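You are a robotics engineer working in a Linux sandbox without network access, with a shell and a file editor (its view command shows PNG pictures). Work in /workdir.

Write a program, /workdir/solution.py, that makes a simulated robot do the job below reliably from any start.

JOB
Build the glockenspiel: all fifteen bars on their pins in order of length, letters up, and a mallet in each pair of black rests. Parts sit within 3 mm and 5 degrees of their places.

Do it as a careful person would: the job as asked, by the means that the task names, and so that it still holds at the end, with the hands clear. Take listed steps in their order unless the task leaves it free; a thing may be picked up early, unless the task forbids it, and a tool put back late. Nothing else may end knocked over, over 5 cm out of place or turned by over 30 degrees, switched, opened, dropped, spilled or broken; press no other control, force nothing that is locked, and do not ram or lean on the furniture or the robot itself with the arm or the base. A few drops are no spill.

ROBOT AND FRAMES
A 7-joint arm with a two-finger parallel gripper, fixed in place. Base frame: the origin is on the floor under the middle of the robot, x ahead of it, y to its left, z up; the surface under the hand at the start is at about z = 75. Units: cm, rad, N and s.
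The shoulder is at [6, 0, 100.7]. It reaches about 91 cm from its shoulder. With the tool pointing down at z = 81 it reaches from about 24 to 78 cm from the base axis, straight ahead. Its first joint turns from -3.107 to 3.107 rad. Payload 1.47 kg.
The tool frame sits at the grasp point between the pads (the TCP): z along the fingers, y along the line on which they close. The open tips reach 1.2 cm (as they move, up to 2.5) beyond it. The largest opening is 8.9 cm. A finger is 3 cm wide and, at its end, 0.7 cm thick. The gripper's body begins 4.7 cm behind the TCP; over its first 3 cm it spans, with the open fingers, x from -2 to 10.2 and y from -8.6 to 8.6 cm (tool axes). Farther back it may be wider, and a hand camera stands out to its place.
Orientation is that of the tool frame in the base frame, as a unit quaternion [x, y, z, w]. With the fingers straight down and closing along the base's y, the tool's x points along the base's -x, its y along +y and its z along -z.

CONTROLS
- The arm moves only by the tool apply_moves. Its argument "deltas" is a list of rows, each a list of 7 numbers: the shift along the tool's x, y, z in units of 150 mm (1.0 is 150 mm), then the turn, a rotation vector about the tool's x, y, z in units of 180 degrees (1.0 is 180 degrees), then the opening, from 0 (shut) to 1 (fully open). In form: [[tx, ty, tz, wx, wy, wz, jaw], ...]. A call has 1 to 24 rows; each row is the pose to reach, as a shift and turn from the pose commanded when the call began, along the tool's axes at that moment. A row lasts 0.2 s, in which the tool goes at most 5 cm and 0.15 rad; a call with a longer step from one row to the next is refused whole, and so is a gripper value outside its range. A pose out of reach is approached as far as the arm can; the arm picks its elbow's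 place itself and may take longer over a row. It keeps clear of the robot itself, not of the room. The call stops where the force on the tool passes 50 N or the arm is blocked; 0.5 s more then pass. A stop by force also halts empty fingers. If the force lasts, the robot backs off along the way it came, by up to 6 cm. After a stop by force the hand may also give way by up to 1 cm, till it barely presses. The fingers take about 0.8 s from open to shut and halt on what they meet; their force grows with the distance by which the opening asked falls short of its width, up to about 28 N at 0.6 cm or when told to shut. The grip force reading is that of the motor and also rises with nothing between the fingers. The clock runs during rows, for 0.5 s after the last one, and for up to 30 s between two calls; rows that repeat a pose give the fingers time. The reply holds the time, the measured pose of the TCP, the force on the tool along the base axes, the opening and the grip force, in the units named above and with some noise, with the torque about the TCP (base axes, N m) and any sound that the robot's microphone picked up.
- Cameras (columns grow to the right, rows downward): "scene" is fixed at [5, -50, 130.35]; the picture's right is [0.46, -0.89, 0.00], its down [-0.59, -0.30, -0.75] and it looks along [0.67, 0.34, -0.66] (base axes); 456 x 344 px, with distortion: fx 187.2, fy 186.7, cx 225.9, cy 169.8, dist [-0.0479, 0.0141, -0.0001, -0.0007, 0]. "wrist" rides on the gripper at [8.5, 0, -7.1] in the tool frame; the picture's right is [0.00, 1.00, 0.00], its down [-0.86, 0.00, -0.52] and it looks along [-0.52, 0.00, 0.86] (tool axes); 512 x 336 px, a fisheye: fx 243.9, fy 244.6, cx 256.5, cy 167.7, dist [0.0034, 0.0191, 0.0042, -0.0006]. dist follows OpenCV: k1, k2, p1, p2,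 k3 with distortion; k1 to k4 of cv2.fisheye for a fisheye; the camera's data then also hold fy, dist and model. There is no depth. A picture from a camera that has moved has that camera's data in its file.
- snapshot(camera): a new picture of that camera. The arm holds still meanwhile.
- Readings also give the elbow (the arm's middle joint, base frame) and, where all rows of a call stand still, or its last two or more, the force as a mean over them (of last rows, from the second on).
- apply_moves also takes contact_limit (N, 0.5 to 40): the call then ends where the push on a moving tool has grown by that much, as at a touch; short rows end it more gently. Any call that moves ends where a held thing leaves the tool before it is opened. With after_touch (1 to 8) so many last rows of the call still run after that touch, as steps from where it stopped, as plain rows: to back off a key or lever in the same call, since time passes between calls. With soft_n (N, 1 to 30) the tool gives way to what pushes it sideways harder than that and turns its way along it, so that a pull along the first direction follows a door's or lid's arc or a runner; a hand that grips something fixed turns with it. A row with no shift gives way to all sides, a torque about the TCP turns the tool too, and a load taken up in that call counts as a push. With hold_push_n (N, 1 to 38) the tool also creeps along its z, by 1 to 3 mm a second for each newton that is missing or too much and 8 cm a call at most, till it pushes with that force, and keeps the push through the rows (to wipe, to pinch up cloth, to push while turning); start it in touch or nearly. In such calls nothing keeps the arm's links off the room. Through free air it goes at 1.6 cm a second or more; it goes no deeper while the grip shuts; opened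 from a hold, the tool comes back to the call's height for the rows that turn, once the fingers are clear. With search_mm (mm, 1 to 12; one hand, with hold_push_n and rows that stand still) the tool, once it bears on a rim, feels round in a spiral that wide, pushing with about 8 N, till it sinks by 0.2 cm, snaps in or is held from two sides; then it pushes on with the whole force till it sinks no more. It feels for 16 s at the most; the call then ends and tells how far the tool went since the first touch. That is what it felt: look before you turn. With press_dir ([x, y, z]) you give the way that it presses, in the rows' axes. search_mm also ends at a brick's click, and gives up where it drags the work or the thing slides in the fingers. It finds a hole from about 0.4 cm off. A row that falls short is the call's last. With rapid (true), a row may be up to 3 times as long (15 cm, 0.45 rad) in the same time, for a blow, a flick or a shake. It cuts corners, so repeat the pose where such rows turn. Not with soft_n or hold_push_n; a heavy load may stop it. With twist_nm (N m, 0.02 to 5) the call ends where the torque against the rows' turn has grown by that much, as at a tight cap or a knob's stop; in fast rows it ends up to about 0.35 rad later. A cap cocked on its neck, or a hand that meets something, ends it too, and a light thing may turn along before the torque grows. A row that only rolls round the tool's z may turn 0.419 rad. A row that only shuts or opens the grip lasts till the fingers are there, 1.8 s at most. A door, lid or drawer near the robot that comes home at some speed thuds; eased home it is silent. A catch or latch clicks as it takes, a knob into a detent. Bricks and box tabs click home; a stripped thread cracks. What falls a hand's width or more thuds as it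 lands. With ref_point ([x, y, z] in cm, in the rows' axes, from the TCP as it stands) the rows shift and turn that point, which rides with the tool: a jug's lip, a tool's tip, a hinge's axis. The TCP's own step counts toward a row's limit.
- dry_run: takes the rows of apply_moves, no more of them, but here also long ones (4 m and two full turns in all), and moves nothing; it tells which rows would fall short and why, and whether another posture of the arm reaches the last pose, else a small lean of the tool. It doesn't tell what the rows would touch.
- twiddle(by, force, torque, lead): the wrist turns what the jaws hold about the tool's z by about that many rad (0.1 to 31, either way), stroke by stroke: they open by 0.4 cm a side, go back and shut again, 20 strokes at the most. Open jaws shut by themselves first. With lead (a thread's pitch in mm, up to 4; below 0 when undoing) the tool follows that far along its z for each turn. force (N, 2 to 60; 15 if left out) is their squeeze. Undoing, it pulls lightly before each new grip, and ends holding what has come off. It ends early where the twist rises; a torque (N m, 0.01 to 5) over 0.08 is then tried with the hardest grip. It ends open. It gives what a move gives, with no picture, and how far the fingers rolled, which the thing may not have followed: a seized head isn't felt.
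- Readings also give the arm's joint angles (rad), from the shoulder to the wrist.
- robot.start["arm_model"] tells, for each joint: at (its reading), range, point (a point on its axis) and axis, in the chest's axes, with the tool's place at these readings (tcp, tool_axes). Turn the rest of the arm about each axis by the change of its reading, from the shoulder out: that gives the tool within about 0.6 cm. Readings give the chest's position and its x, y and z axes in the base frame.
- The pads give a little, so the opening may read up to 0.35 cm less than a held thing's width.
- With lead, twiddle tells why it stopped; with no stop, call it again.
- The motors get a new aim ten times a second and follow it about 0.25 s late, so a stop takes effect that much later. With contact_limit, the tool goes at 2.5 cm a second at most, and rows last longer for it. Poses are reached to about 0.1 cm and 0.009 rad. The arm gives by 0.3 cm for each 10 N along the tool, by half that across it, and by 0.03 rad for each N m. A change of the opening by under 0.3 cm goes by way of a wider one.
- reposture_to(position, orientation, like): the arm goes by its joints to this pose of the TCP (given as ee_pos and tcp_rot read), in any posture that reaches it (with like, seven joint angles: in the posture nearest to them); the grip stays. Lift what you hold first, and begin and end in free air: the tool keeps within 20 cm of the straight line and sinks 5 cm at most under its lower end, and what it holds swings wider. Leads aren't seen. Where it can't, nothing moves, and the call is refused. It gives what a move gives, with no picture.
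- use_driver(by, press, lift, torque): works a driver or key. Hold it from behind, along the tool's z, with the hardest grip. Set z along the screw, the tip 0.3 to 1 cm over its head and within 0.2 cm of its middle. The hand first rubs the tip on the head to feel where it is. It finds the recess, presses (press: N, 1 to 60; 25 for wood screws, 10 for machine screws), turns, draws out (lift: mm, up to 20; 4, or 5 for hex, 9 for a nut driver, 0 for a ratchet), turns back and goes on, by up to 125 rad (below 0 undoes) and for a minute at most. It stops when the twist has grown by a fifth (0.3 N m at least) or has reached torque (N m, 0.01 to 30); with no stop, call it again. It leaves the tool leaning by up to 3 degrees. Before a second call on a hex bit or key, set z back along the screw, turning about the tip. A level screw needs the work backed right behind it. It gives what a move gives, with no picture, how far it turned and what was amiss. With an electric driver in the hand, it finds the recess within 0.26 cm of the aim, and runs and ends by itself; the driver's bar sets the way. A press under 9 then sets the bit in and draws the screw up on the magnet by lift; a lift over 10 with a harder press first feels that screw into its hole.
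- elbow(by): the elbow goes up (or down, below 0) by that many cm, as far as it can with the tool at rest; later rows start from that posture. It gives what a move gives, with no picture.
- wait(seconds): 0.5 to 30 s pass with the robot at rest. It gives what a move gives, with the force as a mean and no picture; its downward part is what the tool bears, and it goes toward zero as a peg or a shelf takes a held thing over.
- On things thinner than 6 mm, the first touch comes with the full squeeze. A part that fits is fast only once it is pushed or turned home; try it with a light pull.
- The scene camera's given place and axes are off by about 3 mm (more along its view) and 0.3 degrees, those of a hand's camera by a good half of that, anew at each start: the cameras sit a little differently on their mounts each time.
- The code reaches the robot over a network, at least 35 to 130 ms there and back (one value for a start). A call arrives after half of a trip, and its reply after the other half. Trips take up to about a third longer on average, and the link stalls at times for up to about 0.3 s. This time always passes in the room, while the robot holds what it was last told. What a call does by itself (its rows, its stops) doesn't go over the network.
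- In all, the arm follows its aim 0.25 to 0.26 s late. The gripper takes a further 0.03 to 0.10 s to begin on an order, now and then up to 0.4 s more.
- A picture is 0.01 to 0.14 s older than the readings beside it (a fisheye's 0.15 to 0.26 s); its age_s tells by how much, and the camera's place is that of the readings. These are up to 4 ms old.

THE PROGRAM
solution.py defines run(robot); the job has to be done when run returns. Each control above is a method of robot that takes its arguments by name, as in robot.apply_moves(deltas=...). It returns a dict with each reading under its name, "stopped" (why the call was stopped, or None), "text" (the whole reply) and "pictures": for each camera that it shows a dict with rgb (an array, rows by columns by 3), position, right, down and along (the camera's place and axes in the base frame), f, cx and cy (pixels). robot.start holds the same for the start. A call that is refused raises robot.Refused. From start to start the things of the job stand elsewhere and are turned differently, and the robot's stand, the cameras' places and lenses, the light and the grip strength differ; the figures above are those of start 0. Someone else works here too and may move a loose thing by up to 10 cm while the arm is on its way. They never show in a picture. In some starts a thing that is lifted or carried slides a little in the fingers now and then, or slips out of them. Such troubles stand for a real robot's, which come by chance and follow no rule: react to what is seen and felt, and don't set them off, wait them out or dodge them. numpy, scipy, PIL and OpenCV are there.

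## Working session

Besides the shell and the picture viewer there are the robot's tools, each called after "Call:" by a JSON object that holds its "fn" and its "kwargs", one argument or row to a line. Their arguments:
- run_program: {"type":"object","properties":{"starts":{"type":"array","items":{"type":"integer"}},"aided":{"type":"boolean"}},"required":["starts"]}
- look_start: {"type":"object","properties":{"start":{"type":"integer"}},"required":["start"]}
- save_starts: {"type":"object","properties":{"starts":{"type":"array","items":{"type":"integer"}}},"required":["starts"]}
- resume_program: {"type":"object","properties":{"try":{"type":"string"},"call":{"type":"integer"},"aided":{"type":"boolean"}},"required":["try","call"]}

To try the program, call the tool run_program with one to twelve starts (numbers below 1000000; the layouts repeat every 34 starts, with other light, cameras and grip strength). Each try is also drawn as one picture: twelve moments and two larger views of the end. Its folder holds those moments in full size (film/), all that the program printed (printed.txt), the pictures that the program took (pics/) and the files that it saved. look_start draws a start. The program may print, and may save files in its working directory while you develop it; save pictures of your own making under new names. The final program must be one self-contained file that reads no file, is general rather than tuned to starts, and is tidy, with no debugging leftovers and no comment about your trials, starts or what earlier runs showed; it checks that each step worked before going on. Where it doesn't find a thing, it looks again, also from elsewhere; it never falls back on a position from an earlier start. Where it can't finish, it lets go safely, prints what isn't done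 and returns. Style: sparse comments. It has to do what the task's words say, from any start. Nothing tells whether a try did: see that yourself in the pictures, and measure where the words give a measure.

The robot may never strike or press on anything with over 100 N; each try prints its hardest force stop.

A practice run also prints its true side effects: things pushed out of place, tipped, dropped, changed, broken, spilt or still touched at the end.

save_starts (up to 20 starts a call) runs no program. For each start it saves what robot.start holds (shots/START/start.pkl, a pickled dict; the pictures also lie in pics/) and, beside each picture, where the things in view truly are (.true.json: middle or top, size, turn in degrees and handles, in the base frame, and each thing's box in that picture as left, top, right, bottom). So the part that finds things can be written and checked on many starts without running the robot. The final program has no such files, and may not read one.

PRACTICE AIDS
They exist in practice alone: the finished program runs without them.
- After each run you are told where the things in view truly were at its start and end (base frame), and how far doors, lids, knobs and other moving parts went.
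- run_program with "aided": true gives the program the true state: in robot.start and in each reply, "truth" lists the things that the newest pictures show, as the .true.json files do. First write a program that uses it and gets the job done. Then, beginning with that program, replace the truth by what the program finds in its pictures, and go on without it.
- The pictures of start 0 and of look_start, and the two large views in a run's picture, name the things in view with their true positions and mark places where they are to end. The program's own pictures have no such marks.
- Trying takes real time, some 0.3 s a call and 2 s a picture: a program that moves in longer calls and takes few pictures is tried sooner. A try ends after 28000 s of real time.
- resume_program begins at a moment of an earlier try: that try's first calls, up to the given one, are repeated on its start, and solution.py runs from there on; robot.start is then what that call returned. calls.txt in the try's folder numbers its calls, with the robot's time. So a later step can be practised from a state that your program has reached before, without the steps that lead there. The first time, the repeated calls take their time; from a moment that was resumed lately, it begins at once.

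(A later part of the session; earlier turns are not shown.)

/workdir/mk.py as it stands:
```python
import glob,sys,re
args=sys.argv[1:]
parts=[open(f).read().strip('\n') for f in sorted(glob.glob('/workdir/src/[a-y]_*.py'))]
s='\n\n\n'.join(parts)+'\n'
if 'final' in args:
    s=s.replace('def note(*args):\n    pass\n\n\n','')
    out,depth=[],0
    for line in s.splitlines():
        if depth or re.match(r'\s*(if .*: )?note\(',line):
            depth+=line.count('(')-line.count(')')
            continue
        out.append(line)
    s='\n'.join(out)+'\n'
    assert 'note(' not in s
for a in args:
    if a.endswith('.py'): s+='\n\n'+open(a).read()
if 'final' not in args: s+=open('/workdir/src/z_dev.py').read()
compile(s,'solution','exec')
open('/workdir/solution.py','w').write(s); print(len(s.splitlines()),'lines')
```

```bash
cd /workdir && cat src/f_job.py
```

```text
def note(*args):
    pass


def tool_for(held, target):
    """The tool's pose that brings the held part (in the tool's frame) to the target's pose."""
    R = target.R @ held.R.T
    return target.p - R @ held.p, R


def straightened(part):
    """Takes a part that is level to within the error of measurement as exactly level."""
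    return type(part)(part.p, turn(heading(part.R[:, 0]) * Z), part.note) if part.R[2, 2] > 0.998 else part


def outbound(part):
    return level(heading(part.R[:, 0] * np.copysign(1, part.R[:, 0] @ level(azimuth(part.p)))))


def free_end(held):
    return held.world(np.array([-np.sign(held.R[0, 0]) * held.half, 0, -BAR_THICK / 2]))


def bar_grasp(bar, way=1, offset=0.0):
    outward = np.sign(bar.R[:, 0] @ level(azimuth(bar.p)))
    for pitch in np.arange(0, 0.21, 0.04):
        R = bar.R @ turn(-outward * pitch * Y) @ np.diag([way, -way, -1.0])
        depth = BAR_THICK + 0.25 - FINGER_HALF * np.sin(pitch)
        p = bar.world(offset * X - depth * Z) - TIP * R[:, 2]
        if spare_reach(p, R) > 1.0:
            break
    return p, R


def mallet_grasp(mallet, back=7.0, aside=0.0):
    p = mallet.world(np.array([-back, aside, 0])) + (TIP - 0.5) * Z
    return np.r_[p[:2], max(p[2], DESK_Z + TIP + 0.1)], tool(heading(mallet.R[:, 0]))


def hook_pose(edge, away):
    """The pose in which the fingers, leaning outward, reach just over and behind an edge."""
    for lean in np.arange(0.5, 1.15, 0.02):
        R = tool(heading(away), lean * away[:2])
        p = edge + 0.5 * (np.tan(lean) * away - Z) - TIP * R[:, 2] + FINGER_HALF * R[:, 0]
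        if spare_reach(p, R) > 1.0:
            return p, R
    raise Setback("a part is out of reach")


class Builder:
    def __init__(self, robot):
        self.hand = Hand(robot)
        self.frame, self.located = None, False
        self.seated, self.rested = set(), {}
        self.bars, self.strays, self.mallets = [], [], []
        self.homes, self.once_seated = {}, set()
        self.picked_at = None
        self.failures = []

    @property
    def cruise(self):
        return self.frame.p[2] + PIN_TOP + 4.3

    @property
    def outward(self):
        return self.frame.R[:, 0] * np.sign(self.frame.R[:, 0] @ (self.frame.p - SHOULDER))

    def height_for(self, p):
        x, y, _ = self.frame.local(p)
        return self.cruise if abs(x) < TRAY_EDGE and abs(y) < 45 else HIGH

    def strain(self, pose):
        """How far the pose goes past the arm's easy range, or takes the hand low over the desk beyond the tray."""
        p, R = pose
        corners = p + HAND_CORNERS @ R.T - self.frame.p
        overhang = (corners @ self.outward - 0.7 * corners[:, 2]).max() - TRAY_EDGE
        twist, spare = abs(coordinates(p, R)[3] - azimuth(p)), spare_reach(p, R)
        return max(0, overhang, 10 * (twist - 2.85), 1 - spare, spare - 41)

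    def descend(self, p, R, force, opening=None):
        """Comes over the pose, clear of the pins, and goes down to it; False if it touched something first."""
        height = max(self.cruise, p[2] + 2.5)
        self.hand.travel(np.r_[p[:2], height], R, height, opening, settle=0)
        return self.hand.lower(p, R, force)

    def look_from(self, eye, yaw):
        R = tool(yaw, 0.3 * level(yaw)[:2])
        p = eye - R @ CAMERA
        p += max(32 - radius(p), 0) * level(azimuth(p))
        self.hand.mind_elbow()
        self.hand.travel(p, R, HIGH, opening=9)
        return self.hand.look()

    def locate_frame(self):
        views = []
        for angle, distance in ((0, 54), (0.8, 54), (0.4, 44), (-0.7, 54), (1.5, 54), (0.4, 64), (-1.4, 54)):
            views.append(self.look_from(np.r_[SHOULDER[:2], 112] + distance * level(angle), angle))
            if len(views) > 1:
                score, frame = find_frame(views, 30 * X, 70, np.radians(np.arange(0, 360, 4)))
                if score > 0.4:
                    self.frame = fit(frame, views, [1, 1, 0, 0, 0, 0.05, 0])
                    self.located = self.calibrate()
                    if self.located:
                        return
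        raise Setback("the frame was not found")

    def calibrate(self):
        """Fits the frame and the camera's mounting error to close views from all sides."""
        yaw, aside, views = heading(self.outward), np.cross(Z, self.outward), []
        for place, spin, tilt in ((9, 0, 0.3), (6, 1.5, 0), (-9, 0, -0.3), (-6, -1.5, 0), (0, -1.3, 0.4)):
            R = tool(yaw + spin, tilt * level(yaw + spin)[:2])
            self.hand.travel(self.frame.p + place * aside + 11.5 * Z, R, self.cruise)
            views.append(self.hand.look())
        self.frame = fit(self.frame, views, [1, 1, 0.3, 0, 0, 0.1, 0], (12, 8, 6, 4, 2.5, 2), self.hand.mount)
        note("frame", self.frame.p, self.hand.mount, support(self.frame, views))
        return support(self.frame, views)[0] > 0.7

    def survey(self, sweep):
        out, aside = self.outward, np.cross(Z, self.outward)
        places = np.array([(5, -38), (5, -19), (18, -13), (5, 0), (18, 13), (5, 19), (5, 38)], float)
        places += [(0, 0), (-7, 6), (9, -6), (0, 10)][sweep % 4]
        eyes = [self.frame.p + x * out + y * aside + 33 * Z for x, y in places]
        eyes = eyes if (self.hand.p - self.frame.p) @ aside < 0 else eyes[::-1]
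        views = [self.look_from(eye, heading(out)) for eye in eyes]
        self.follow_frame(views)
        self.once_seated |= self.seated
        self.seated = {n for n in NOTES if self.is_seated(n, views)}
        self.rested = {side: way for side, way in CRADLES if self.head_offset(side, way, views).max() < 0.5
                       and (side in self.rested or self.is_rested(side, way))}
        heads = [self.frame.cradle(*rest).p for rest in self.rested.items()]
        self.sort_bars(views)
        self.mallets = self.in_turn(m for m in find_mallets(views) if all(np.linalg.norm(m.p - p) > 1.2 for p in heads))
        note("survey", self.frame.p, support(self.frame, views), sorted(self.seated), self.rested,
             np.array([b.note for b in self.bars]), [(m.p, self.frame.local(m.p)) for m in self.mallets])

    def sort_bars(self, views):
        """Tells the bars that lie flat beside the frame from the strays, which lie on it or askew."""
        loose = self.in_turn(find_bars(views, [self.frame.seat(n) for n in self.seated]))
        self.bars = [b for b in loose if b.R[2, 2] > 0.985 and not self.within(b, 10, 20) and self.tries(b) % 3 < 2]
        self.strays = []
        if len(self.seated) + len(self.bars) < len(NOTES):
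            known = self.bars + [self.frame.seat(n) for n in self.seated | self.once_seated]
            strays = [bar for bar in find_strays(views, known) if self.within(bar, 22, 46)]
            strays += [bar for bar in loose if bar not in self.bars]
            self.strays = sorted(strays, key=lambda bar: (self.tries(bar), -round(2 * bar.p[2])))
            note("strays", [(self.frame.local(b.p), 2 * b.half, b.R[2]) for b in self.strays])

    def within(self, part, x, y):
        return (np.abs(self.frame.local(part.p)) < (x, y, 9)).all()

    def tries(self, part):
        return sum(np.linalg.norm(part.p - p) < 2 for p in self.failures)

    def in_turn(self, parts):
        """The parts around the tray: those that gave trouble last, else the top and nearest ones first."""
        def rank(part):
            return self.tries(part) // 2, self.frame.local(part.p)[2] < RACK + 1, np.linalg.norm(part.p - self.frame.p)

        return sorted((part for part in parts if self.within(part, 36, 58) and radius(part.p) > 16), key=rank)

    def follow_frame(self, views):
        freedom = [0.5, 0.5, 0, 0, 0, 0.03, 0]
        yaws = heading(self.frame.R[:, 0]) + np.radians(np.arange(-40, 41, 2))
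        rough = find_frame(views, self.frame.p, 12, yaws)[1]
        rough.p[2] = self.frame.p[2]
        frames = [fit(frame, views, freedom, (4, 2.5, 2)) for frame in (self.frame, rough)]
        self.frame = max(frames, key=lambda frame: np.nansum(support(frame, views)))

    def is_seated(self, number, views):
        seat = self.frame.seat(number)
        views = near(seat, views, 1.45)
        if not views:
            return False
        bar = fit(seat, views, [0.1, 0.1, 0.2, 0.01, 0.02, 0.02, 0], (3, 2))
        sides, *ends, holes = support(bar, views)
        if sides > 0.2: note("  seat", number, seat.local(bar.p), support(bar, views))
        offset = np.abs(bar.hull() - seat.hull() - BLOOM * Z).max()
        return sides > 0.6 and holes > 0.45 and np.nansum(ends) > 0.6 and offset < 0.3

    def head_offset(self, side, way, views):
        """How far a mallet's head is from this place, along and across the shaft and in height."""
        place = self.frame.cradle(side, way)
        views = near(place, views) or views
        mallet = fit(place, views, [0.5, 0.1, 0.1, 0, 0, 0, 0])
        note("  rested", place.local(mallet.p), support(mallet, views))
        found = support(mallet, views)[0] > 0.25 and blend(views, lambda v: v.red, mallet.p[None] + 0.3 * Z)[0] > 0.3
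        return np.abs(place.local(mallet.p)) if found else np.full(3, np.inf)

    def is_rested(self, side, way):
        """Looks from above for the head in its place and the pale shaft between the prongs of both rests."""
        p, R = mallet_grasp(self.frame.cradle(side, way))
        self.hand.travel(p + 4 * Z, R, self.cruise, settle=0)
        self.hand.follow([self.hand.pose], 4.4, settle=2)
        view = self.hand.look()
        rests = lattice((side * REST_X,), REST_Y, (REST_TOP - 0.1,))[:, None]
        strips = [rests + np.outer(np.linspace(*span, 7), X) for span in ((-0.9, -0.4), (-0.15, 0.15), (0.4, 0.9))]
        left, middle, right = (view.at(view.light, self.frame.world(strip)).min(axis=1) for strip in strips)
        placed = (self.head_offset(side, way, [view]) < (0.22, 0.3, 0.3)).all()
        note("  prongs", left, middle, right)
        return placed and (middle > 1.7 * np.maximum(left, right)).all()

    def inspect(self, bar, p, R):
        """Measures and reads a bar from close by, from several places if need be; tells if it is face up."""
        inward, views, lettered = level(heading(self.frame.p - bar.p)), [], False
        self.hand.mind_elbow()
        for shift in (0 * Z, 5 * inward + 1.5 * Z, 1.5 * Z - 5 * R[:, 0]):
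            self.hand.travel(p + shift, R, self.height_for(bar.p), opening=4.4)
            views.append(self.hand.look())
            seen = fit(bar, views, [1, 1, 0.4, 0.01, 0.01, 0.1, 1], (14, 8, 4, 2.5, 2))
            note("  inspect", seen.p, bar.local(seen.p), seen.note, support(seen, views))
            if not is_bar(seen, views):
                raise Setback("a bar is not where it was")
            named, likeness = read_bar(seen, views[-1])
            lettered |= likeness > 0.6
            if named and named.note not in self.seated:
                named = fit(named, views, [0.3, 0.3, 0.3, 0.01, 0.02, 0.03, 0], (4, 3, 2))
                note("bar", named.note, 0, named.p, heading(named.R[:, 0]), support(named, views), self.hand.reply["t"])
                return straightened(named), True
        if lettered:
            raise Setback("a bar's letter cannot be read")
        return straightened(seen), False

    def study(self, mallet):
        p, R = mallet_grasp(mallet, 6.0)
        aside = mallet.R[:, 1] * np.sign((mallet.R[:, 1] @ level(azimuth(p))) * (40 - radius(p)))
        views = []
        self.hand.mind_elbow()
        for shift, height in ((6, self.height_for(p)), (0, self.cruise)):
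            self.hand.travel(p + shift * aside + 8 * Z, R, height, opening=4.4)
            views.append(self.hand.look())
        for seen in find_mallets(views):
            note("mallet", seen.p, seen.R[:, 0], mallet.local(seen.p), support(seen, views), self.hand.reply["t"])
            if np.linalg.norm(seen.p - mallet.p) < 3 and seen.R[:, 0] @ mallet.R[:, 0] > 0.95:
                for place in (self.frame.cradle(*cradle) for cradle in CRADLES):
                    if (np.abs(place.local(seen.p)) < (2.5, 0.25, 0.3)).all() and seen.R[:, 0] @ place.R[:, 0] > 0.99:
                        seen = Mallet(seen.p, place.R)
                return seen, views[1]
        raise Setback("a mallet is not where it was")

    def draw_in(self, part, grasp, middle, half):
        """Slides a part that is too far to grip crosswise toward the robot; middle is on its top."""
        away = level(heading(part.R[:, 1] * np.sign(part.R[:, 1] @ (part.p - SHOULDER))))
        for distance in np.arange(1, 20, 0.5):
            if spare_reach(*grasp(part.carried((1 - distance) * away))) > 1.0:
                break
        else:
            raise Setback("a part cannot be drawn into reach")
        edge = middle + half * away
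        p, R = hook_pose(edge + 0.7 * away, away)
        self.hand.travel(p + 2 * Z, R, p[2] + 2, opening=1.6, settle=0)
        stroke = [hook_pose(edge - d * away, away) for d in np.linspace(0, distance, 6)]
        drawn = self.hand.lower(p, R, 5) and self.hand.follow(stroke, step=1, contact_limit=12)
        note("  drawn", drawn, distance, self.hand.aim, self.hand.p, self.hand.reply["stopped"])
        p, R = self.hand.pose
        self.hand.follow([(p + 0.5 * away, R), (p + 0.5 * away + 4 * Z, R)])
        if not drawn:
            raise Setback("a part could not be drawn in")
        return part.carried(-distance * away)

    def nudge(self, mallet, view):
        side = min((-1, 1), key=lambda s: sum(clutter(view, mallet, 4, s * step) for step in (1, 2, 3)))
        p, R = mallet.p + (TIP + 0.5) * Z, tool(heading(mallet.R[:, 0]))
        push = side * mallet.R[:, 1]
        if not self.descend(p, R, 4, opening=2.4):
            self.hand.rise_to(self.hand.p[2] + 0.08)
        self.hand.follow([(self.hand.aim[:3] + 2.5 * push, R)], step=0.5, contact_limit=6)
        note("  nudged", side, self.hand.p - p, self.hand.reply["stopped"])
        moved = mallet.carried((self.hand.p - p) * [1, 1, 0])
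        self.hand.rise_to(self.cruise)
        return moved

    def feasible(self, grasps, opening):
        """The grasps within reach, leaving out or putting last those in which the fingers would meet the frame."""
        points = np.vstack([self.frame.relief()] + [self.frame.seat(n).rim() for n in self.seated])

        def overlap(grasp):
            x, y, z = ((points - grasp[0]) @ grasp[1]).T
            under = (np.abs(x) < FINGER_HALF + 0.2) & (np.abs(np.abs(y) - opening / 2 - 0.5) < 0.7)
            return (TIP - z[under]).max(initial=0.2)

        return sorted((grasp for grasp in grasps if spare_reach(*grasp) > 0.3 and overlap(grasp) < 1), key=overlap)

    def pick(self, part, grasps, opening, widths, slack):
        """Grips the part at the first pose that the fingers get to, if any; gives the part in the tool's frame."""
        for p, R in self.feasible(grasps, opening)[:5]:
            if self.descend(p, R, 4, opening):
                break
            note("  touched", self.hand.p - p, self.hand.reply["force"])
< truncated lines 291-382 >
... / 3) + 2)
            strokes = [(p, R) for mark in marks[1:] for p in (mark + 0.2 * Z, mark - 0.3 * unit(end - start))]
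            self.hand.follow(strokes, step=0.4, contact_limit=10)
            note("  shoved", self.frame.local(self.hand.p), self.hand.reply["stopped"])
        self.hand.rise_to(self.cruise)
        return down

    def shove_from_end(self, bar):
        """Squares a bar that lies between the board and a rack, and pushes it along till it clears the corner."""
        x, y, _ = self.frame.local(bar.p)
        side, behind, along = np.sign(y), bar.half + FINGER_HALF, outbound(self.frame)
        beside = min((np.clip(x, *gap) for gap in RACK_GAPS), key=lambda place: abs(place - x))
        self.slide((beside, side * (LANE + 3), 0), (beside, side * (LANE + 1.3), 0), along)
        end = (min(12.4, 17 - bar.half) - behind, side * LANE, 0)
        for room in (0.5, 1.5, 2.5):
            if self.slide((x - behind - room, side * LANE, 0), end, along):
                break

    def shove_from_side(self, bar):
        """Pushes a bar along the board's far side to the corner, and swings the end that sticks out there away."""
        x, y, _ = self.frame.local(bar.p)
        side, out, behind = np.sign(y), np.sign(x), bar.half + FINGER_HALF
        track, corner = BOARD_X + out * (BOARD_HALF[0] + 1.7), side * (LANE + 1.2 - bar.half - behind)
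        if any(self.slide((track, y - side * (behind + room), 0), (track, corner, 0), outbound(bar))
               for room in (0.5, 1.5, 2.5)):
            self.slide((track - 3.7 * out, side * LANE, 0), (track, side * LANE, 0), outbound(self.frame))

    def dislodge(self, bar):
        """Pushes a bar that lies between the rails up its own slope or, if it is level, to where the rails part."""
        def behind(distance):
            x, y, _ = self.frame.local(bar.p) - (bar.half + FINGER_HALF + distance) * axis
            play = max(pin_offset(7 - y / PIN_PITCH) - 2.6, 0)
            return np.clip(x, -play, play), y, BOARD

        axis = bar.R[:, 0] @ self.frame.R
        axis *= np.sign(axis[2] if abs(axis[2]) > 0.08 else axis[1])
        for room in (0.8, 1.8, 2.8):
            if self.slide(behind(room), behind(-4), outbound(bar)):
                break

    def separate(self, pair):
        """Staggers the ends of two bars that lie side by side, and slides one away by the end that sticks out."""
        def beyond(bar, distance):
            return bar.p + (bar.half + FINGER_HALF + distance) * way + (TIP - BAR_THICK + 0.05) * Z

        along = outbound(pair[0])
        R = tool(heading(along))
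        way = min((-along, along), key=lambda w: max(self.strain((b.p + (b.half + 2) * w + 2 * Z, R)) for b in pair))
        inner, outer = sorted(pair, key=lambda bar: bar.p @ way + bar.half)
        aside = R[:, 1] * np.sign(R[:, 1] @ (outer.p - inner.p))
        start, end = beyond(inner, 0.5) - 0.6 * aside, beyond(outer, -0.9)
        stroke = (start - end) @ way + 0.35
        note("  separating", way, stroke, spare_reach(start, R), spare_reach(end, R))
        if min(spare_reach(start, R), spare_reach(end, R)) < 0.3:
            raise Setback("two bars lie too close, out of reach")
        if stroke > 0.5 and self.descend(start, R, 4, opening=0.1):
            self.hand.follow([(start - stroke * way, R)], step=0.3, contact_limit=6)
            self.hand.follow([(self.hand.aim[:3] + 0.3 * way, R)])
        if not self.pick(outer, [(end, R)], 3.2, [2 * BAR_HALF], 0.2):
            raise Setback("two bars cannot be parted")
        self.hand.follow([(self.hand.aim[:3] + 2.2 * aside + 0.1 * Z, R)], step=0.5, contact_limit=6)
        self.let_go(3.2)

    def make_room(self, bar):
        x, y, z = self.frame.local(bar.p)
        lengthwise = abs(bar.R[:, 0] @ self.frame.R[:, 1]) > 0.8 and abs(y) < BOARD_HALF[1] - 1
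        if abs(abs(y) - LANE) < 1.6 and z < BOARD:
            return self.shove_from_end(bar)
        if lengthwise and z < BOARD and 0 < (bar.p - self.frame.p) @ self.outward < BOARD_HALF[0] + 3.5:
            return self.shove_from_side(bar)
        if lengthwise and z < FELT + 0.3 and abs(x) < 3.5:
            return self.dislodge(bar)
        for other in self.bars + self.strays:
            x, y, z = np.abs(bar.local(other.p))
            if x < bar.half + other.half and 1.6 < y < 3.8 and z < 0.7:
                return self.separate((bar, other))
        raise Setback("a bar cannot be gripped")

    def take_home(self, bar):
        home, R = self.home_for(bar), tool(heading(outbound(bar)))
        shares = sorted(np.linspace(-1, 1, 9), key=abs)
        depth = 0.75 if self.tries(bar) % 3 else 0.3  # a shallow grip takes only the top one of a stack
        grasps = [(bar.world(share * (bar.half - 0.5) * X) + (TIP - depth) * Z, R) for share in shares]
        self.hand.mind_elbow()
        self.hand.travel(bar.p + 9 * Z, R, HIGH, opening=3.2, settle=0)
        held = self.pick(bar, grasps, 3.2, [BAR_THICK + 0.1, 2 * BAR_HALF], 0.65)
        if not held:
            return self.make_room(bar)
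        lifted = self.hand.follow([(self.hand.aim[:3] + 2 * Z, R)], step=0.5, settle=3, contact_limit=8)
        note("  lifted", lifted, self.hand.reply["force"])
        if not lifted or self.hand.reply["force"][2] < -3:
            self.hand.lower(*self.picked_at, 8)
            self.picked_at = None
            raise Setback("a stray bar is stuck")
        lean = np.clip(held.R[2, 0] * np.sign(held.R[0, 0]), -0.45, 0.45)
        tools = [tool(heading(way), lean * way[:2]) for way in (outbound(home), -outbound(home))]
        p, R = min([(home.p - R @ held.p, R) for R in tools], key=self.strain)
        self.hand.travel(p + 4.5 * Z, R, HIGH, settle=0)
        self.hand.lower(p, R, 3)
        note("  laid", self.hand.p - p, self.hand.opening)
        if self.hand.opening < 1.3:
            aside = home.R[:, 1] * np.sign(home.R[:, 1] @ (home.p - self.frame.p))
            self.hand.follow([(self.hand.aim[:3] + 0.1 * Z, R)], 4.4, settle=2)
            self.hand.follow([(self.hand.aim[:3] + 3.5 * aside, R)], step=0.7, contact_limit=5)
        self.let_go(4.4)

    def turn_over(self, bar):
        """Hangs a bar from one end, stands it on the other, and lays it over as it pivots between the pads."""
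        home = self.home_for(bar)
        note("  turning", self.frame.local(bar.p), self.frame.local(home.p), self.turning_strain(bar, home))
        awkward = self.turning_strain(bar, home) > 0.5 and np.linalg.norm(bar.p - home.p) > 2.5
        if awkward or abs(self.frame.local(bar.p)[2] - RACK - BAR_THICK) > 0.5:
            return self.take_home(bar)
        held = self.pick(bar, [self.end_grasp(bar, inset) for inset in (1.1, 2.2, 3.1)], 3.2, [2 * BAR_HALF], 0.6)
        if not held:
            return self.make_room(bar)
        (p, R), end = self.stand_pose(held, home), free_end(held)
        way, foot, arm = level(heading(R[:, 2])), p + R @ end, np.linalg.norm(end - TIP * Z)
        self.hand.travel(p + 3 * Z, R, p[2] + 7, settle=0)
        self.hand.lower(p - 0.7 * Z, R, 3)
        note("  stood", self.hand.p - p, self.hand.reply["stopped"], self.hand.reply["joint angles"])
        arc = []
        for share in np.linspace(0, 1, 21)[1:]:
            R, angle = tool(heading(way), (1.35 - 0.75 * share) * way[:2]), 0.18 + 1.39 * share
            pinch = foot + arm * (np.cos(angle) * Z - np.sin(angle) * way) + 1.6 * ramp(share, 0.5, 1) * Z
            arc.append((pinch - (TIP - 0.5) * R[:, 2], R))
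        self.hand.follow(arc, hold_push_n=5, press_dir=(-Z @ self.hand.pose[1]).tolist())
        self.hand.aim, self.hand.astray = coordinates(self.hand.p, self.hand.R), True
        note("  laid over", self.hand.p - arc[-1][0], self.hand.opening)
        self.hand.follow(arc[-1:], step=0.5, contact_limit=5)
        self.let_go(4.4)

    def is_penned(self, bar):
        """Whether the bar is out of reach, and another one lies where it would be drawn."""
        side = np.sign(bar.local(SHOULDER)[1])
        return spare_reach(*bar_grasp(straightened(bar))) < 1.0 and any(
            abs(x) < bar.half and 2 < side * y < 20 for other in self.bars for x, y, _ in bar.local(other.hull()))

    def examine(self, bar):
        """Brings a bar into reach and looks at it closely; gives the bar, and whether it is face up."""
        bar = straightened(bar)
        if spare_reach(*bar_grasp(bar)) < 1.0:
            away = level(azimuth(bar.p))
            bar, _ = self.inspect(bar, bar.p - 6 * away + 7 * Z, tool(heading(away), 0.6 * away[:2]))
            bar = self.draw_in(bar, bar_grasp, bar.p, BAR_HALF)
        p, R = bar_grasp(bar, np.sign(bar.R[:, 0] @ outbound(bar)))
        return self.inspect(bar, p + 5.5 * Z, R)

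    def fetch_bar(self, bar):
        """Takes up a bar and gives it in the tool's frame; None if room had to be made for the fingers first."""
        places = (bar, self.frame.seat(bar.note))
        way = min((1, -1), key=lambda w: max(abs(wrap(heading(w * b.R[:, 0]) - azimuth(b.p))) for b in places))
        grasps = [bar_grasp(bar, way, share * (bar.half - 1)) for share in (0, 0.4, -0.4, 0.8, -0.8)]
        opening = 3.2 if self.frame.local(bar.p)[2] > RACK and self.tries(bar) < 2 else 2.5
        held = self.pick(bar, grasps, opening, [2 * BAR_HALF], 0.5)
        if not held:
            return self.make_room(bar)
        self.homes.setdefault(bar.note, bar)
        return held

    def seat_bar(self, held):
        number = held.note
        floor = self.frame.p[2] + FELT + 0.1 + BAR_THICK * bool(self.seated & {number - 1, number + 1})
        for shift in (0 * X, 0 * X, Y, -Y, X, -X):
            held, p, R = self.align(held, lambda: self.frame.seat(number), [0.5, 0.05, 0.15, 0.01, 0.05, 0.02, 0])
            p = p + 0.15 * self.frame.R @ shift
            self.hand.lower(p + max(0.05, floor - lowest_tip(p, R)) * Z, R, 7)
            note("  lowered", self.hand.p - p, self.hand.reply["stopped"], self.hand.reply["force"])
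            if self.hand.p[2] - p[2] < PIN_TOP - FELT - 0.3:
                break
        else:
            raise Setback("a bar does not go on its pins")
        self.let_go(2.6)
        if not self.is_seated(number, [self.hand.look()]):
            raise Setback("a bar is not down on its pins")
        self.seated.add(number)

    def fetch_mallet(self, mallet):
        for attempt in range(4):
            mallet, view = self.study(mallet)
            if spare_reach(*mallet_grasp(mallet)) < 1.0:
                mallet = self.draw_in(mallet, mallet_grasp, mallet.world(SHAFT_R * Z - 7 * X), SHAFT_R)
                continue
            costs = {(back, aside): clutter(view, mallet, back, aside)
                     + 0.01 * abs(back - 7) + 0.1 * abs(aside) + 0.15 * (back > HEAD_IN_SIGHT)
                     for back, aside in lattice((5, 6, 7, 8.2, 10.5, 13), (0, -0.3, 0.3))}
            lying = mallet.p[2] < DESK_Z + TRAY + HEAD_R + 0.3
            choices = [c for c in sorted(costs, key=costs.get) if costs[c] < 0.3 or attempt or not lying]
            note("  choices", [(c, round(costs[c], 2)) for c in sorted(costs, key=costs.get)[:3]])
            held = self.pick(mallet, [mallet_grasp(mallet, *choice) for choice in choices], 1.6, [2 * SHAFT_R], 0.3)
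            if held:
                return held
            mallet = self.nudge(mallet, view)
        raise Setback("a mallet cannot be gripped")

    def rest_mallet(self, held):
        way = 1 if self.hand.R @ held.R[:, 0] @ self.frame.R[:, 1] > 0 else -1
        side = min({-1, 1} - set(self.rested), key=lambda s: radius(self.frame.cradle(s, way).p))
        for _ in range(3):
            held, p, R = self.align(held, lambda: self.frame.cradle(side, way), [0.7, 0.1, 0.15, 0, 0.02, 0, 0])
            self.hand.lower(p, R, 3)
            note("  lowered", self.hand.p - p, self.hand.reply["stopped"], self.hand.reply["force"])
            if self.hand.p[2] - p[2] < REST_TOP - REST_FLOOR - 0.15:
                break
        else:
            raise Setback("a mallet does not go into its rests")
        self.let_go(1.6)
        if not self.is_rested(side, way):
            raise Setback("a mallet does not lie right")
        self.rested[side] = way

    def empty_hand(self):
        with contextlib.suppress(Setback):
            if self.picked_at and self.hand.opening > 0.3:
                p, R = self.picked_at
                self.hand.rise_to(self.cruise)
                self.hand.mind_elbow()
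                self.hand.travel(np.r_[p[:2], HIGH], R, HIGH, settle=0)
                self.hand.lower(p, R, 3)
        with contextlib.suppress(Setback):
            self.hand.grip(self.hand.opening + 0.9)
            self.picked_at = None
            self.hand.rise_to(HIGH)

    def missing(self):
        bars = [f"the {LENGTHS[n]:.1f} cm bar {LETTERS[n % 7]}" for n in NOTES if n not in self.seated]
        return bars + ["a mallet"] * (2 - len(self.rested))

    def place_loose_parts(self, desperate):
        if self.strays and (self.tries(self.strays[0]) < 3 or not (self.bars or desperate)):
            self.failures.append(self.strays[0].p)
            return self.take_home(self.strays[0])
        face_down = []
        for bar in list(self.bars):
            if len(self.seated) == len(NOTES) or self.is_penned(bar) and not desperate:
                continue
            self.failures.append(bar.p)
            self.bars.remove(bar)
            bar, face_up = self.examine(bar)
            if face_up:
                held = self.fetch_bar(bar)
                if not held:
                    return
                self.seat_bar(held)
            else:
                self.bars.append(bar)
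                face_down.append(bar)
            self.failures.pop()
        if face_down and not (desperate and self.mallets):
            self.failures.append(face_down[0].p)
            return self.turn_over(face_down[0])
        for mallet in self.mallets:
            if len(self.rested) < 2 and (len(self.seated) == len(NOTES) or desperate):
                self.failures.append(mallet.p)
                self.rest_mallet(self.fetch_mallet(mallet))
                self.failures.pop()

    def build(self):
        idle, fewest = 0, len(self.missing())
        while idle < 10:
            try:
                if not self.located:
                    self.locate_frame()
                self.survey(idle)
                if not self.missing():
                    return
                self.place_loose_parts(idle > 6)
            except (Setback, ValueError, cv2.error) as setback:
                print("Setback:", setback)
                self.empty_hand()
            idle = 0 if len(self.missing()) < fewest else idle + 1
            fewest = min(fewest, len(self.missing()))


def run(robot):
    builder = Builder(robot)
    builder.build()
    missing = builder.missing()
    print("Not in place: " + ", ".join(missing) if missing else "The glockenspiel is built.")
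```

```bash
cd /workdir && sed -n 285,390p src/f_job.py
```

```text
    def pick(self, part, grasps, opening, widths, slack):
        """Grips the part at the first pose that the fingers get to, if any; gives the part in the tool's frame."""
        for p, R in self.feasible(grasps, opening)[:5]:
            if self.descend(p, R, 4, opening):
                break
            note("  touched", self.hand.p - p, self.hand.reply["force"])
            if self.hand.p[2] - p[2] < slack:
                self.hand.rise_to(self.hand.p[2] + 0.08)
                break
        else:
            return None
        self.hand.grip(0)
        note("  gripped", self.hand.opening, self.hand.p - p)
        if not min(widths) - 0.35 < self.hand.opening < max(widths) + 0.25:
            raise Setback("the grip missed")
        self.picked_at = self.hand.pose
        held = self.hand.relative(part)
        forward = unit(held.R[:, 0] * [1, 0, 1])
        up = np.cross(forward, Y) * np.sign(np.cross(forward, Y) @ held.R[:, 2])
        return type(part)(held.p * [1, 0, 1], np.array([forward, np.cross(up, forward), up]).T, part.note)

    def in_hand(self, held, view, freedom):
        if held.p[0] > HEAD_IN_SIGHT:
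            return held.carried(self.hand.p, self.hand.R)
        pinch, best = (TIP - 0.5) * Z, (0, None)
        for shift, pitch in lattice((0, -0.6, 0.6, -1.2, 1.2, -2, 2), (0, -0.12, 0.12, -0.25, 0.25)):
            guess = held.carried(-pinch).carried(pinch + shift * X, turn(pitch * Y))
            part = fit(guess.carried(self.hand.p, self.hand.R), [view], freedom, (10, 6, 4, 2.5, 2))
            best = max(best, (part.fitness(view), part), key=lambda entry: entry[0])
            if best[0] > 0.85:
                break
        note("  in hand", best[0], held.p, best[1] and self.hand.relative(best[1]).p, best[1] and support(best[1], [view]), shift, pitch)
        if best[0] < 0.6:
            raise Setback("the held part is not as expected")
        return best[1]

    def align(self, held, target, freedom):
        """Hovers over target(), measures part and frame in one picture, and gives the pose to go down to."""
        for _ in range(3):
            p, R = tool_for(held, target())
            self.hand.travel(p + 3.3 * Z, R, self.height_for(self.hand.p))
            view = self.hand.look()
            part = self.in_hand(held, view, freedom)
            view.block(part.hull())
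            frame = fit(self.frame, [view], [0.2, 0.2, 0, 0, 0, 0.005, 0], (8, 4, 2.5, 2))
            note("  frame", self.frame.local(frame.p), support(frame, [view]))
            if not support(frame, [view])[0] > 0.55:
                raise Setback("the frame is not where it was")
            self.frame, held = frame, self.hand.relative(part)
            goal, axes = tool_for(held, target())
            note("  correction", goal - p, Rotation.from_matrix(axes @ R.T).as_rotvec(), self.hand.p - self.hand.aim[:3])
            if np.linalg.norm(goal - p) < 0.8 and np.abs(axes - R).max() < 0.06:
                break
        return held, goal, axes

    def let_go(self, opening):
        self.hand.grip(opening)
        self.picked_at = None
        p, R = self.hand.pose
        self.hand.travel(np.r_[p[:2], self.cruise], R, self.cruise)

    def end_grasp(self, bar, inset):
        ends = [(way, tool(heading(way), -0.4 * way[:2])) for way in (outbound(bar), -outbound(bar))]
        return min([(bar.p + (bar.half - inset) * way - 0.9 * Z - TIP * R[:, 2], R) for way, R in ends],
                   key=self.strain)

    def stand_pose(self, held, home):
        hangs = [(home.p + held.half * way - (RACK + BAR_THICK) * Z, tool(heading(way), 1.35 * way[:2]))
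                 for way in (outbound(home), -outbound(home))]
        return min([(foot - R @ free_end(held), R) for foot, R in hangs], key=self.strain)

    def turning_strain(self, bar, home):
        p, R = self.end_grasp(bar, 1.1)
        return max(self.strain((p, R)), self.strain(self.stand_pose(bar.carried(-R.T @ p, R.T), home)))

    def home_for(self, bar):
        """A free place on the rack that suits this bar, best of all one where it could be turned over."""
        def is_free(home):
            return all((np.abs(home.local(other.hull())) > (home.half + 0.3, 2.4, 9)).any(axis=1).all()
                       for other in self.bars + self.strays if np.linalg.norm(other.p - bar.p) > 2)

        free = [home for home in self.homes.values() if is_free(home) and spare_reach(home.p + TIP * Z, tool(0)) > 0.5]
        if not free:
            raise Setback("there is no room on the racks")
        free.sort(key=lambda home: (home.note in self.seated, abs(home.note - bar.note)))
        rack = [home for home in free if abs((home.p - free[0].p) @ self.outward) < 4]
        return min(rack, key=lambda home: self.turning_strain(Bar(home.p, home.R, bar.note), home))

    def slide(self, start, end, along):
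        """Slides the shut fingers between two places in the frame's axes; False if they did not get down."""
        start, end = (self.frame.world(place + (TIP + 0.05) * Z) for place in (start, end))
        R = tool(heading(along))
        self.descend(start, R, 4, opening=0.1)
        down = self.hand.p[2] - start[2] < 0.2
        note("  behind", self.frame.local(self.hand.p), self.hand.opening)
        if down:
            # Short rising strokes do not wedge a bar against the mat.
            marks = self.hand.aim[:3] + np.linspace(0, end - start, int(np.linalg.norm(end - start) / 3) + 2)
            strokes = [(p, R) for mark in marks[1:] for p in (mark + 0.2 * Z, mark - 0.3 * unit(end - start))]
            self.hand.follow(strokes, step=0.4, contact_limit=10)
            note("  shoved", self.frame.local(self.hand.p), self.hand.reply["stopped"])
        self.hand.rise_to(self.cruise)
        return down

    def shove_from_end(self, bar):
        """Squares a bar that lies between the board and a rack, and pushes it along till it clears the corner."""
```

```bash
cd /workdir && cat src/a_head.py src/e_hand.py; diff src_v6/c_parts.py src/c_parts.py; diff src_v6/d_find.py src/d_find.py
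```

```text
"""Builds the glockenspiel, guided by the wrist camera. Units: cm, rad, N."""
import contextlib
import itertools

import cv2
import numpy as np
from scipy.spatial.transform import Rotation

SHOULDER = np.array([6.0, 0.0, 100.7])
ARM_SPAN, WRIST_BACK, WRIST_SIDE = 64.9, 24.7, 7.6
TIP, FINGER_HALF = 2.47, 1.5
HAND_CORNERS = np.array([[10.2, 0, -4.7], [-4, 0, -12], [-5, 0, -WRIST_BACK]])
CAMERA, HEAD_IN_SIGHT = np.array([8.5, 0.0, -7.1]), 9.0
DESK_Z, HIGH = 75.0, 93.0

SEMITONES = np.array([0, 2, 4, 5, 7, 9, 11, 12, 14, 16, 17, 19, 21, 23, 24])
LENGTHS = 16.0 * 2.0 ** (-SEMITONES / 24)
LETTERS = "CDEFGAB"
STROKES = {"C": [7, 6, 5, 9, 0, 10, -6, 8, -8, 4, -8, -4, -6, -7, 0, -10, 5, -8, 8, -5],
           "D": [-7, -9, -7, 10, 2, 10, 6, 7, 8, 0, 6, -6, 2, -9, -7, -9],
           "E": [8, 10, -7, 10, -7, 1, 6, 1, -7, 1, -7, -9, 8, -9],
           "F": [7, 10, -6, 10, -6, -1, 7, -1, -6, -1, -6, -10],
           "G": [6, 6, 3, 9, -4, 9, -8, 5, -9, -2, -6, -7, 0, -9, 7, -6, 7, -1, 2, -1],
           "A": [-9, -9, 0, 11, 8, -9, 5, -3, -6, -3],
           "B": [3, 1, -7, 1, -7, 10, 4, 10, 7, 5, 3, 1, 8, -4, 5, -9, -7, -9, -7, 1]}
NOTES = range(len(LENGTHS))
BAR_HALF, BAR_THICK, HOLE_R = 1.0, 0.5, 0.3
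BLOOM = 0.1  # bright metal looks a little larger, and so nearer, than it is

# Heights are over the frame's underside, which lies on the tray's mat.
TRAY, RACK, BOARD, FELT, PIN_TOP = 0.8, 1.2, 1.6, 3.8, 5.4
PIN_R, PIN_PITCH = 0.2, 2.45
BOARD_X, BOARD_HALF = -0.5, (9.5, 19.5)
TRAY_EDGE, LANE, RACK_GAPS = 18.0, 21.1, ((-4.0, -0.6), (4.4, 6.8))
REST_X, REST_Y, REST_FLOOR, REST_TOP = 7.6, (-0.5, -15.5), 3.75, 4.6
REST_HALF = np.array([0.84, 0.39])
CRADLES = list(itertools.product((-1, 1), (-1, 1)))
HEAD_R, SHAFT_R, SHAFT_LENGTH, HEAD_TO_MIDDLE = 0.9, 0.4, 21.1, 10.1

X, Y, Z = np.eye(3)


def unit(v):
    return v / (np.linalg.norm(v, axis=-1, keepdims=True) + 1e-12)


def turn(vector):
    return Rotation.from_rotvec(vector).as_matrix()


def heading(v):
    return np.arctan2(v[1], v[0])


def level(angle):
    return np.array([np.cos(angle), np.sin(angle), 0.0])


def wrap(angle):
    return (angle + np.pi) % (2 * np.pi) - np.pi


def ramp(value, low, high):
    return np.clip((value - low) / (high - low), 0, 1)


def lattice(*axes):
    return np.array(list(itertools.product(*axes)), float)


def pin_offset(note):
    return 0.276 * (16.0 - 8.0 * note / 14)


def bar_length(note):
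    extended = np.r_[LENGTHS[0] + 2.7, LENGTHS, LENGTHS[-1] - 1.2]
    return np.interp(note, np.r_[-3, NOTES, 17], extended)



def tool(yaw, lean=(0.0, 0.0)):
    """Tool axes with the camera's side toward yaw and the fingers leaning from straight down by lean."""
    return turn([lean[1], -lean[0], 0]) @ turn(yaw * Z) @ np.diag([1.0, -1, -1])


def azimuth(p):
    return heading(p - SHOULDER)


def radius(p):
    return np.linalg.norm((p - SHOULDER)[:2])


def coordinates(p, R):
    lean = unit(R[:2, 2]) * np.arccos(np.clip(-R[2, 2], -1, 1))
    yaw = heading(turn([-lean[1], lean[0], 0]) @ R[:, 0])
    return np.r_[p, azimuth(p) + wrap(yaw - azimuth(p)), lean]


def spare_reach(p, R):
    arm = p - WRIST_BACK * R[:, 2] - SHOULDER
    along = arm @ R[:, 2]
    return ARM_SPAN - np.hypot(along, np.linalg.norm(arm - along * R[:, 2]) - WRIST_SIDE)


def lowest_tip(p, R):
    return p[2] + TIP * R[2, 2] - FINGER_HALF * abs(R[2, 0])


class Setback(Exception):
    """A step has failed, and the scene must be looked at afresh."""


class Hand:
    """Moves the tool in the base frame and keeps track of the commanded pose."""

    def __init__(self, robot):
        self.robot, self.reply = robot, robot.start
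        self.aim = coordinates(self.p, self.R)
        self.astray = True
        self.jaw = 1.0
        self.mount = np.zeros(6)

    @property
    def p(self):
        return np.array(self.reply["ee_pos"], float)

    @property
    def R(self):
        return Rotation.from_quat(self.reply["tcp_rot"]).as_matrix()

    @property
    def opening(self):
        return self.reply["opening"]

    @property
    def pose(self):
        return self.aim[:3], tool(self.aim[3], self.aim[4:])

    def call(self, control, **arguments):
        try:
            self.reply = getattr(self.robot, control)(**arguments)
        except self.robot.Refused as refusal:
            raise Setback(refusal)

    def send(self, path, options):
        axes = self.pose[1]
        turns = Rotation.from_matrix([axes.T @ tool(q[3], q[4:]) for q in path]).as_rotvec()
        rows = np.c_[(path[:, :3] - self.aim[:3]) @ axes / 15, turns / np.pi, np.full(len(path), self.jaw)]
        self.call("apply_moves", deltas=rows.tolist(), **options)
        knots = np.vstack([self.aim, path])
        line = np.vstack([np.linspace(a, b, 100) for a, b in zip(knots, knots[1:])])
        gap = line - coordinates(self.p, self.R)
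        gap = np.linalg.norm(np.c_[gap[:, :3], 10 * wrap(gap[:, 3:])], axis=1)
        k = gap.argmin() if self.reply["stopped"] else -1
        short = "out of reach" in self.reply["text"] or gap[k] > 1.2
        self.aim = coordinates(self.p, self.R) if short else line[k]
        if short or gap[k] > 0.6: note("  gap", gap[k], short, self.reply["stopped"], self.reply["joint angles"])
        arrived = not (short or self.reply["stopped"])
        self.astray |= not arrived
        return arrived

    def follow(self, poses, opening=None, step=4.0, settle=0, **options):
        """Passes through the poses (position, axes), as far as they are in reach; False if it was stopped."""
        if opening is not None:
            self.jaw = min((opening + 0.15) / 9.4, 1.0) if opening else 0.0
        path = [self.aim]
        for p, R in poses:
            goal = coordinates(p, R)
            change = goal - path[-1]
            count = np.ceil(max(1, np.linalg.norm(change[:3]) / step, np.linalg.norm(change[3:]) / 0.135))
            path += list(np.linspace(path[-1], goal, int(count) + 1)[1:])
        path = np.array(path[1:] + [path[-1]] * settle)
        for q in path:
            q[:3] -= 1.1 * max(0.2 - spare_reach(q[:3], tool(q[3], q[4:])), 0) * level(azimuth(q[:3]))
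        return all(self.send(path[first:first + 22], options) for first in range(0, len(path), 22))

    def unwind(self):
        """Sets all joints afresh, high over the desk, with the elbow on top."""
        self.rise_to(HIGH)
        angle = np.clip(azimuth(self.p), -0.4, 0.9)
        p, R = SHOULDER + 42 * level(angle) + 2 * Z, tool(angle)
        self.follow([(p, self.pose[1])])
        if self.p[2] < HIGH:
            raise Setback("the arm is stuck")
        self.call("reposture_to", position=p.tolist(), orientation=Rotation.from_matrix(R).as_quat().tolist(),
                  like=[angle, 0, 0, 1.9, 0, 1.4, 0])
        self.astray = bool(self.reply["stopped"])
        self.aim = coordinates(self.p, self.R) if self.astray else coordinates(p, R)
        note("  unwound", self.p - p, self.reply["joint angles"])

    def mind_elbow(self):
        """Unwinds the arm if the elbow has wandered sideways, or a stop has left the commanded pose in doubt."""
        aside = axes_along(self.p - WRIST_BACK * self.R[:, 2] - SHOULDER)[:, 1]
        wandered = abs((self.reply["elbow"] - SHOULDER) @ aside) > 17 or abs(self.reply["joint angles"][2]) > 1.4
        if wandered or self.astray:
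            self.unwind()

    def travel(self, p, R, height, opening=None, settle=2):
        here, axes = self.pose
        legs = [(np.r_[here[:2], height], axes)] if here[2] < height - 0.1 else []
        legs += [(np.r_[p[:2], height], R)] if p[2] < height - 0.1 else []
        if not self.follow(legs + [(p, R)], opening, settle=settle):
            raise Setback(self.reply["stopped"] or "the arm fell short")

    def lower(self, p, R, force):
        """Goes down to the pose, the last bit slowly; False if it touched something first."""
        top = min(1.35, self.aim[2] - p[2])
        return self.follow([(p + h * Z, R) for h in np.linspace(top, 0, 10)], contact_limit=force)

    def rise_to(self, z):
        p, R = self.pose
        if p[2] < z:
            self.follow([(np.r_[p[:2], z], R)])

    def grip(self, opening):
        self.follow([self.pose], opening)

    def relative(self, part):
        return part.carried(-self.R.T @ self.p, self.R.T)

    def look(self):
        picture = self.robot.snapshot(camera="wrist")["pictures"]["wrist"]
        return View(picture, self.p, self.R, self.opening, self.mount)
81c81
<         board = lattice(np.linspace(-10, 9, 20), np.linspace(-19.5, 19.5, 40), (BOARD,))
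---
>         board = lattice(*(np.arange(-half, half + 0.5) for half in BOARD_HALF), (BOARD,)) + BOARD_X * X
37c37
<         edge = np.maximum(np.abs(x + 0.5) - 9.5, np.abs(y) - 19.5)
---
>         edge = np.maximum(np.abs(x - BOARD_X) - BOARD_HALF[0], np.abs(y) - BOARD_HALF[1])
```

```bash
cd /workdir && cp -r src src_v7 && python mk.py final && awk 'length>120' solution.py && grep -n "note(" solution.py; python -m pyflakes solution.py 2>&1 | head; tail -8 solution.py; cat x13.py
```

```text
1379 lines
python3.13: No module named pyflakes
            fewest = min(fewest, len(self.missing()))


def run(robot):
    builder = Builder(robot)
    builder.build()
    missing = builder.missing()
    print("Not in place: " + ", ".join(missing) if missing else "The glockenspiel is built.")
_FRAME, _RACK, _MAX, _STOP = (36.35, 28.0, 75.8, 0), (36.3, 28), 6, lambda b: False
```

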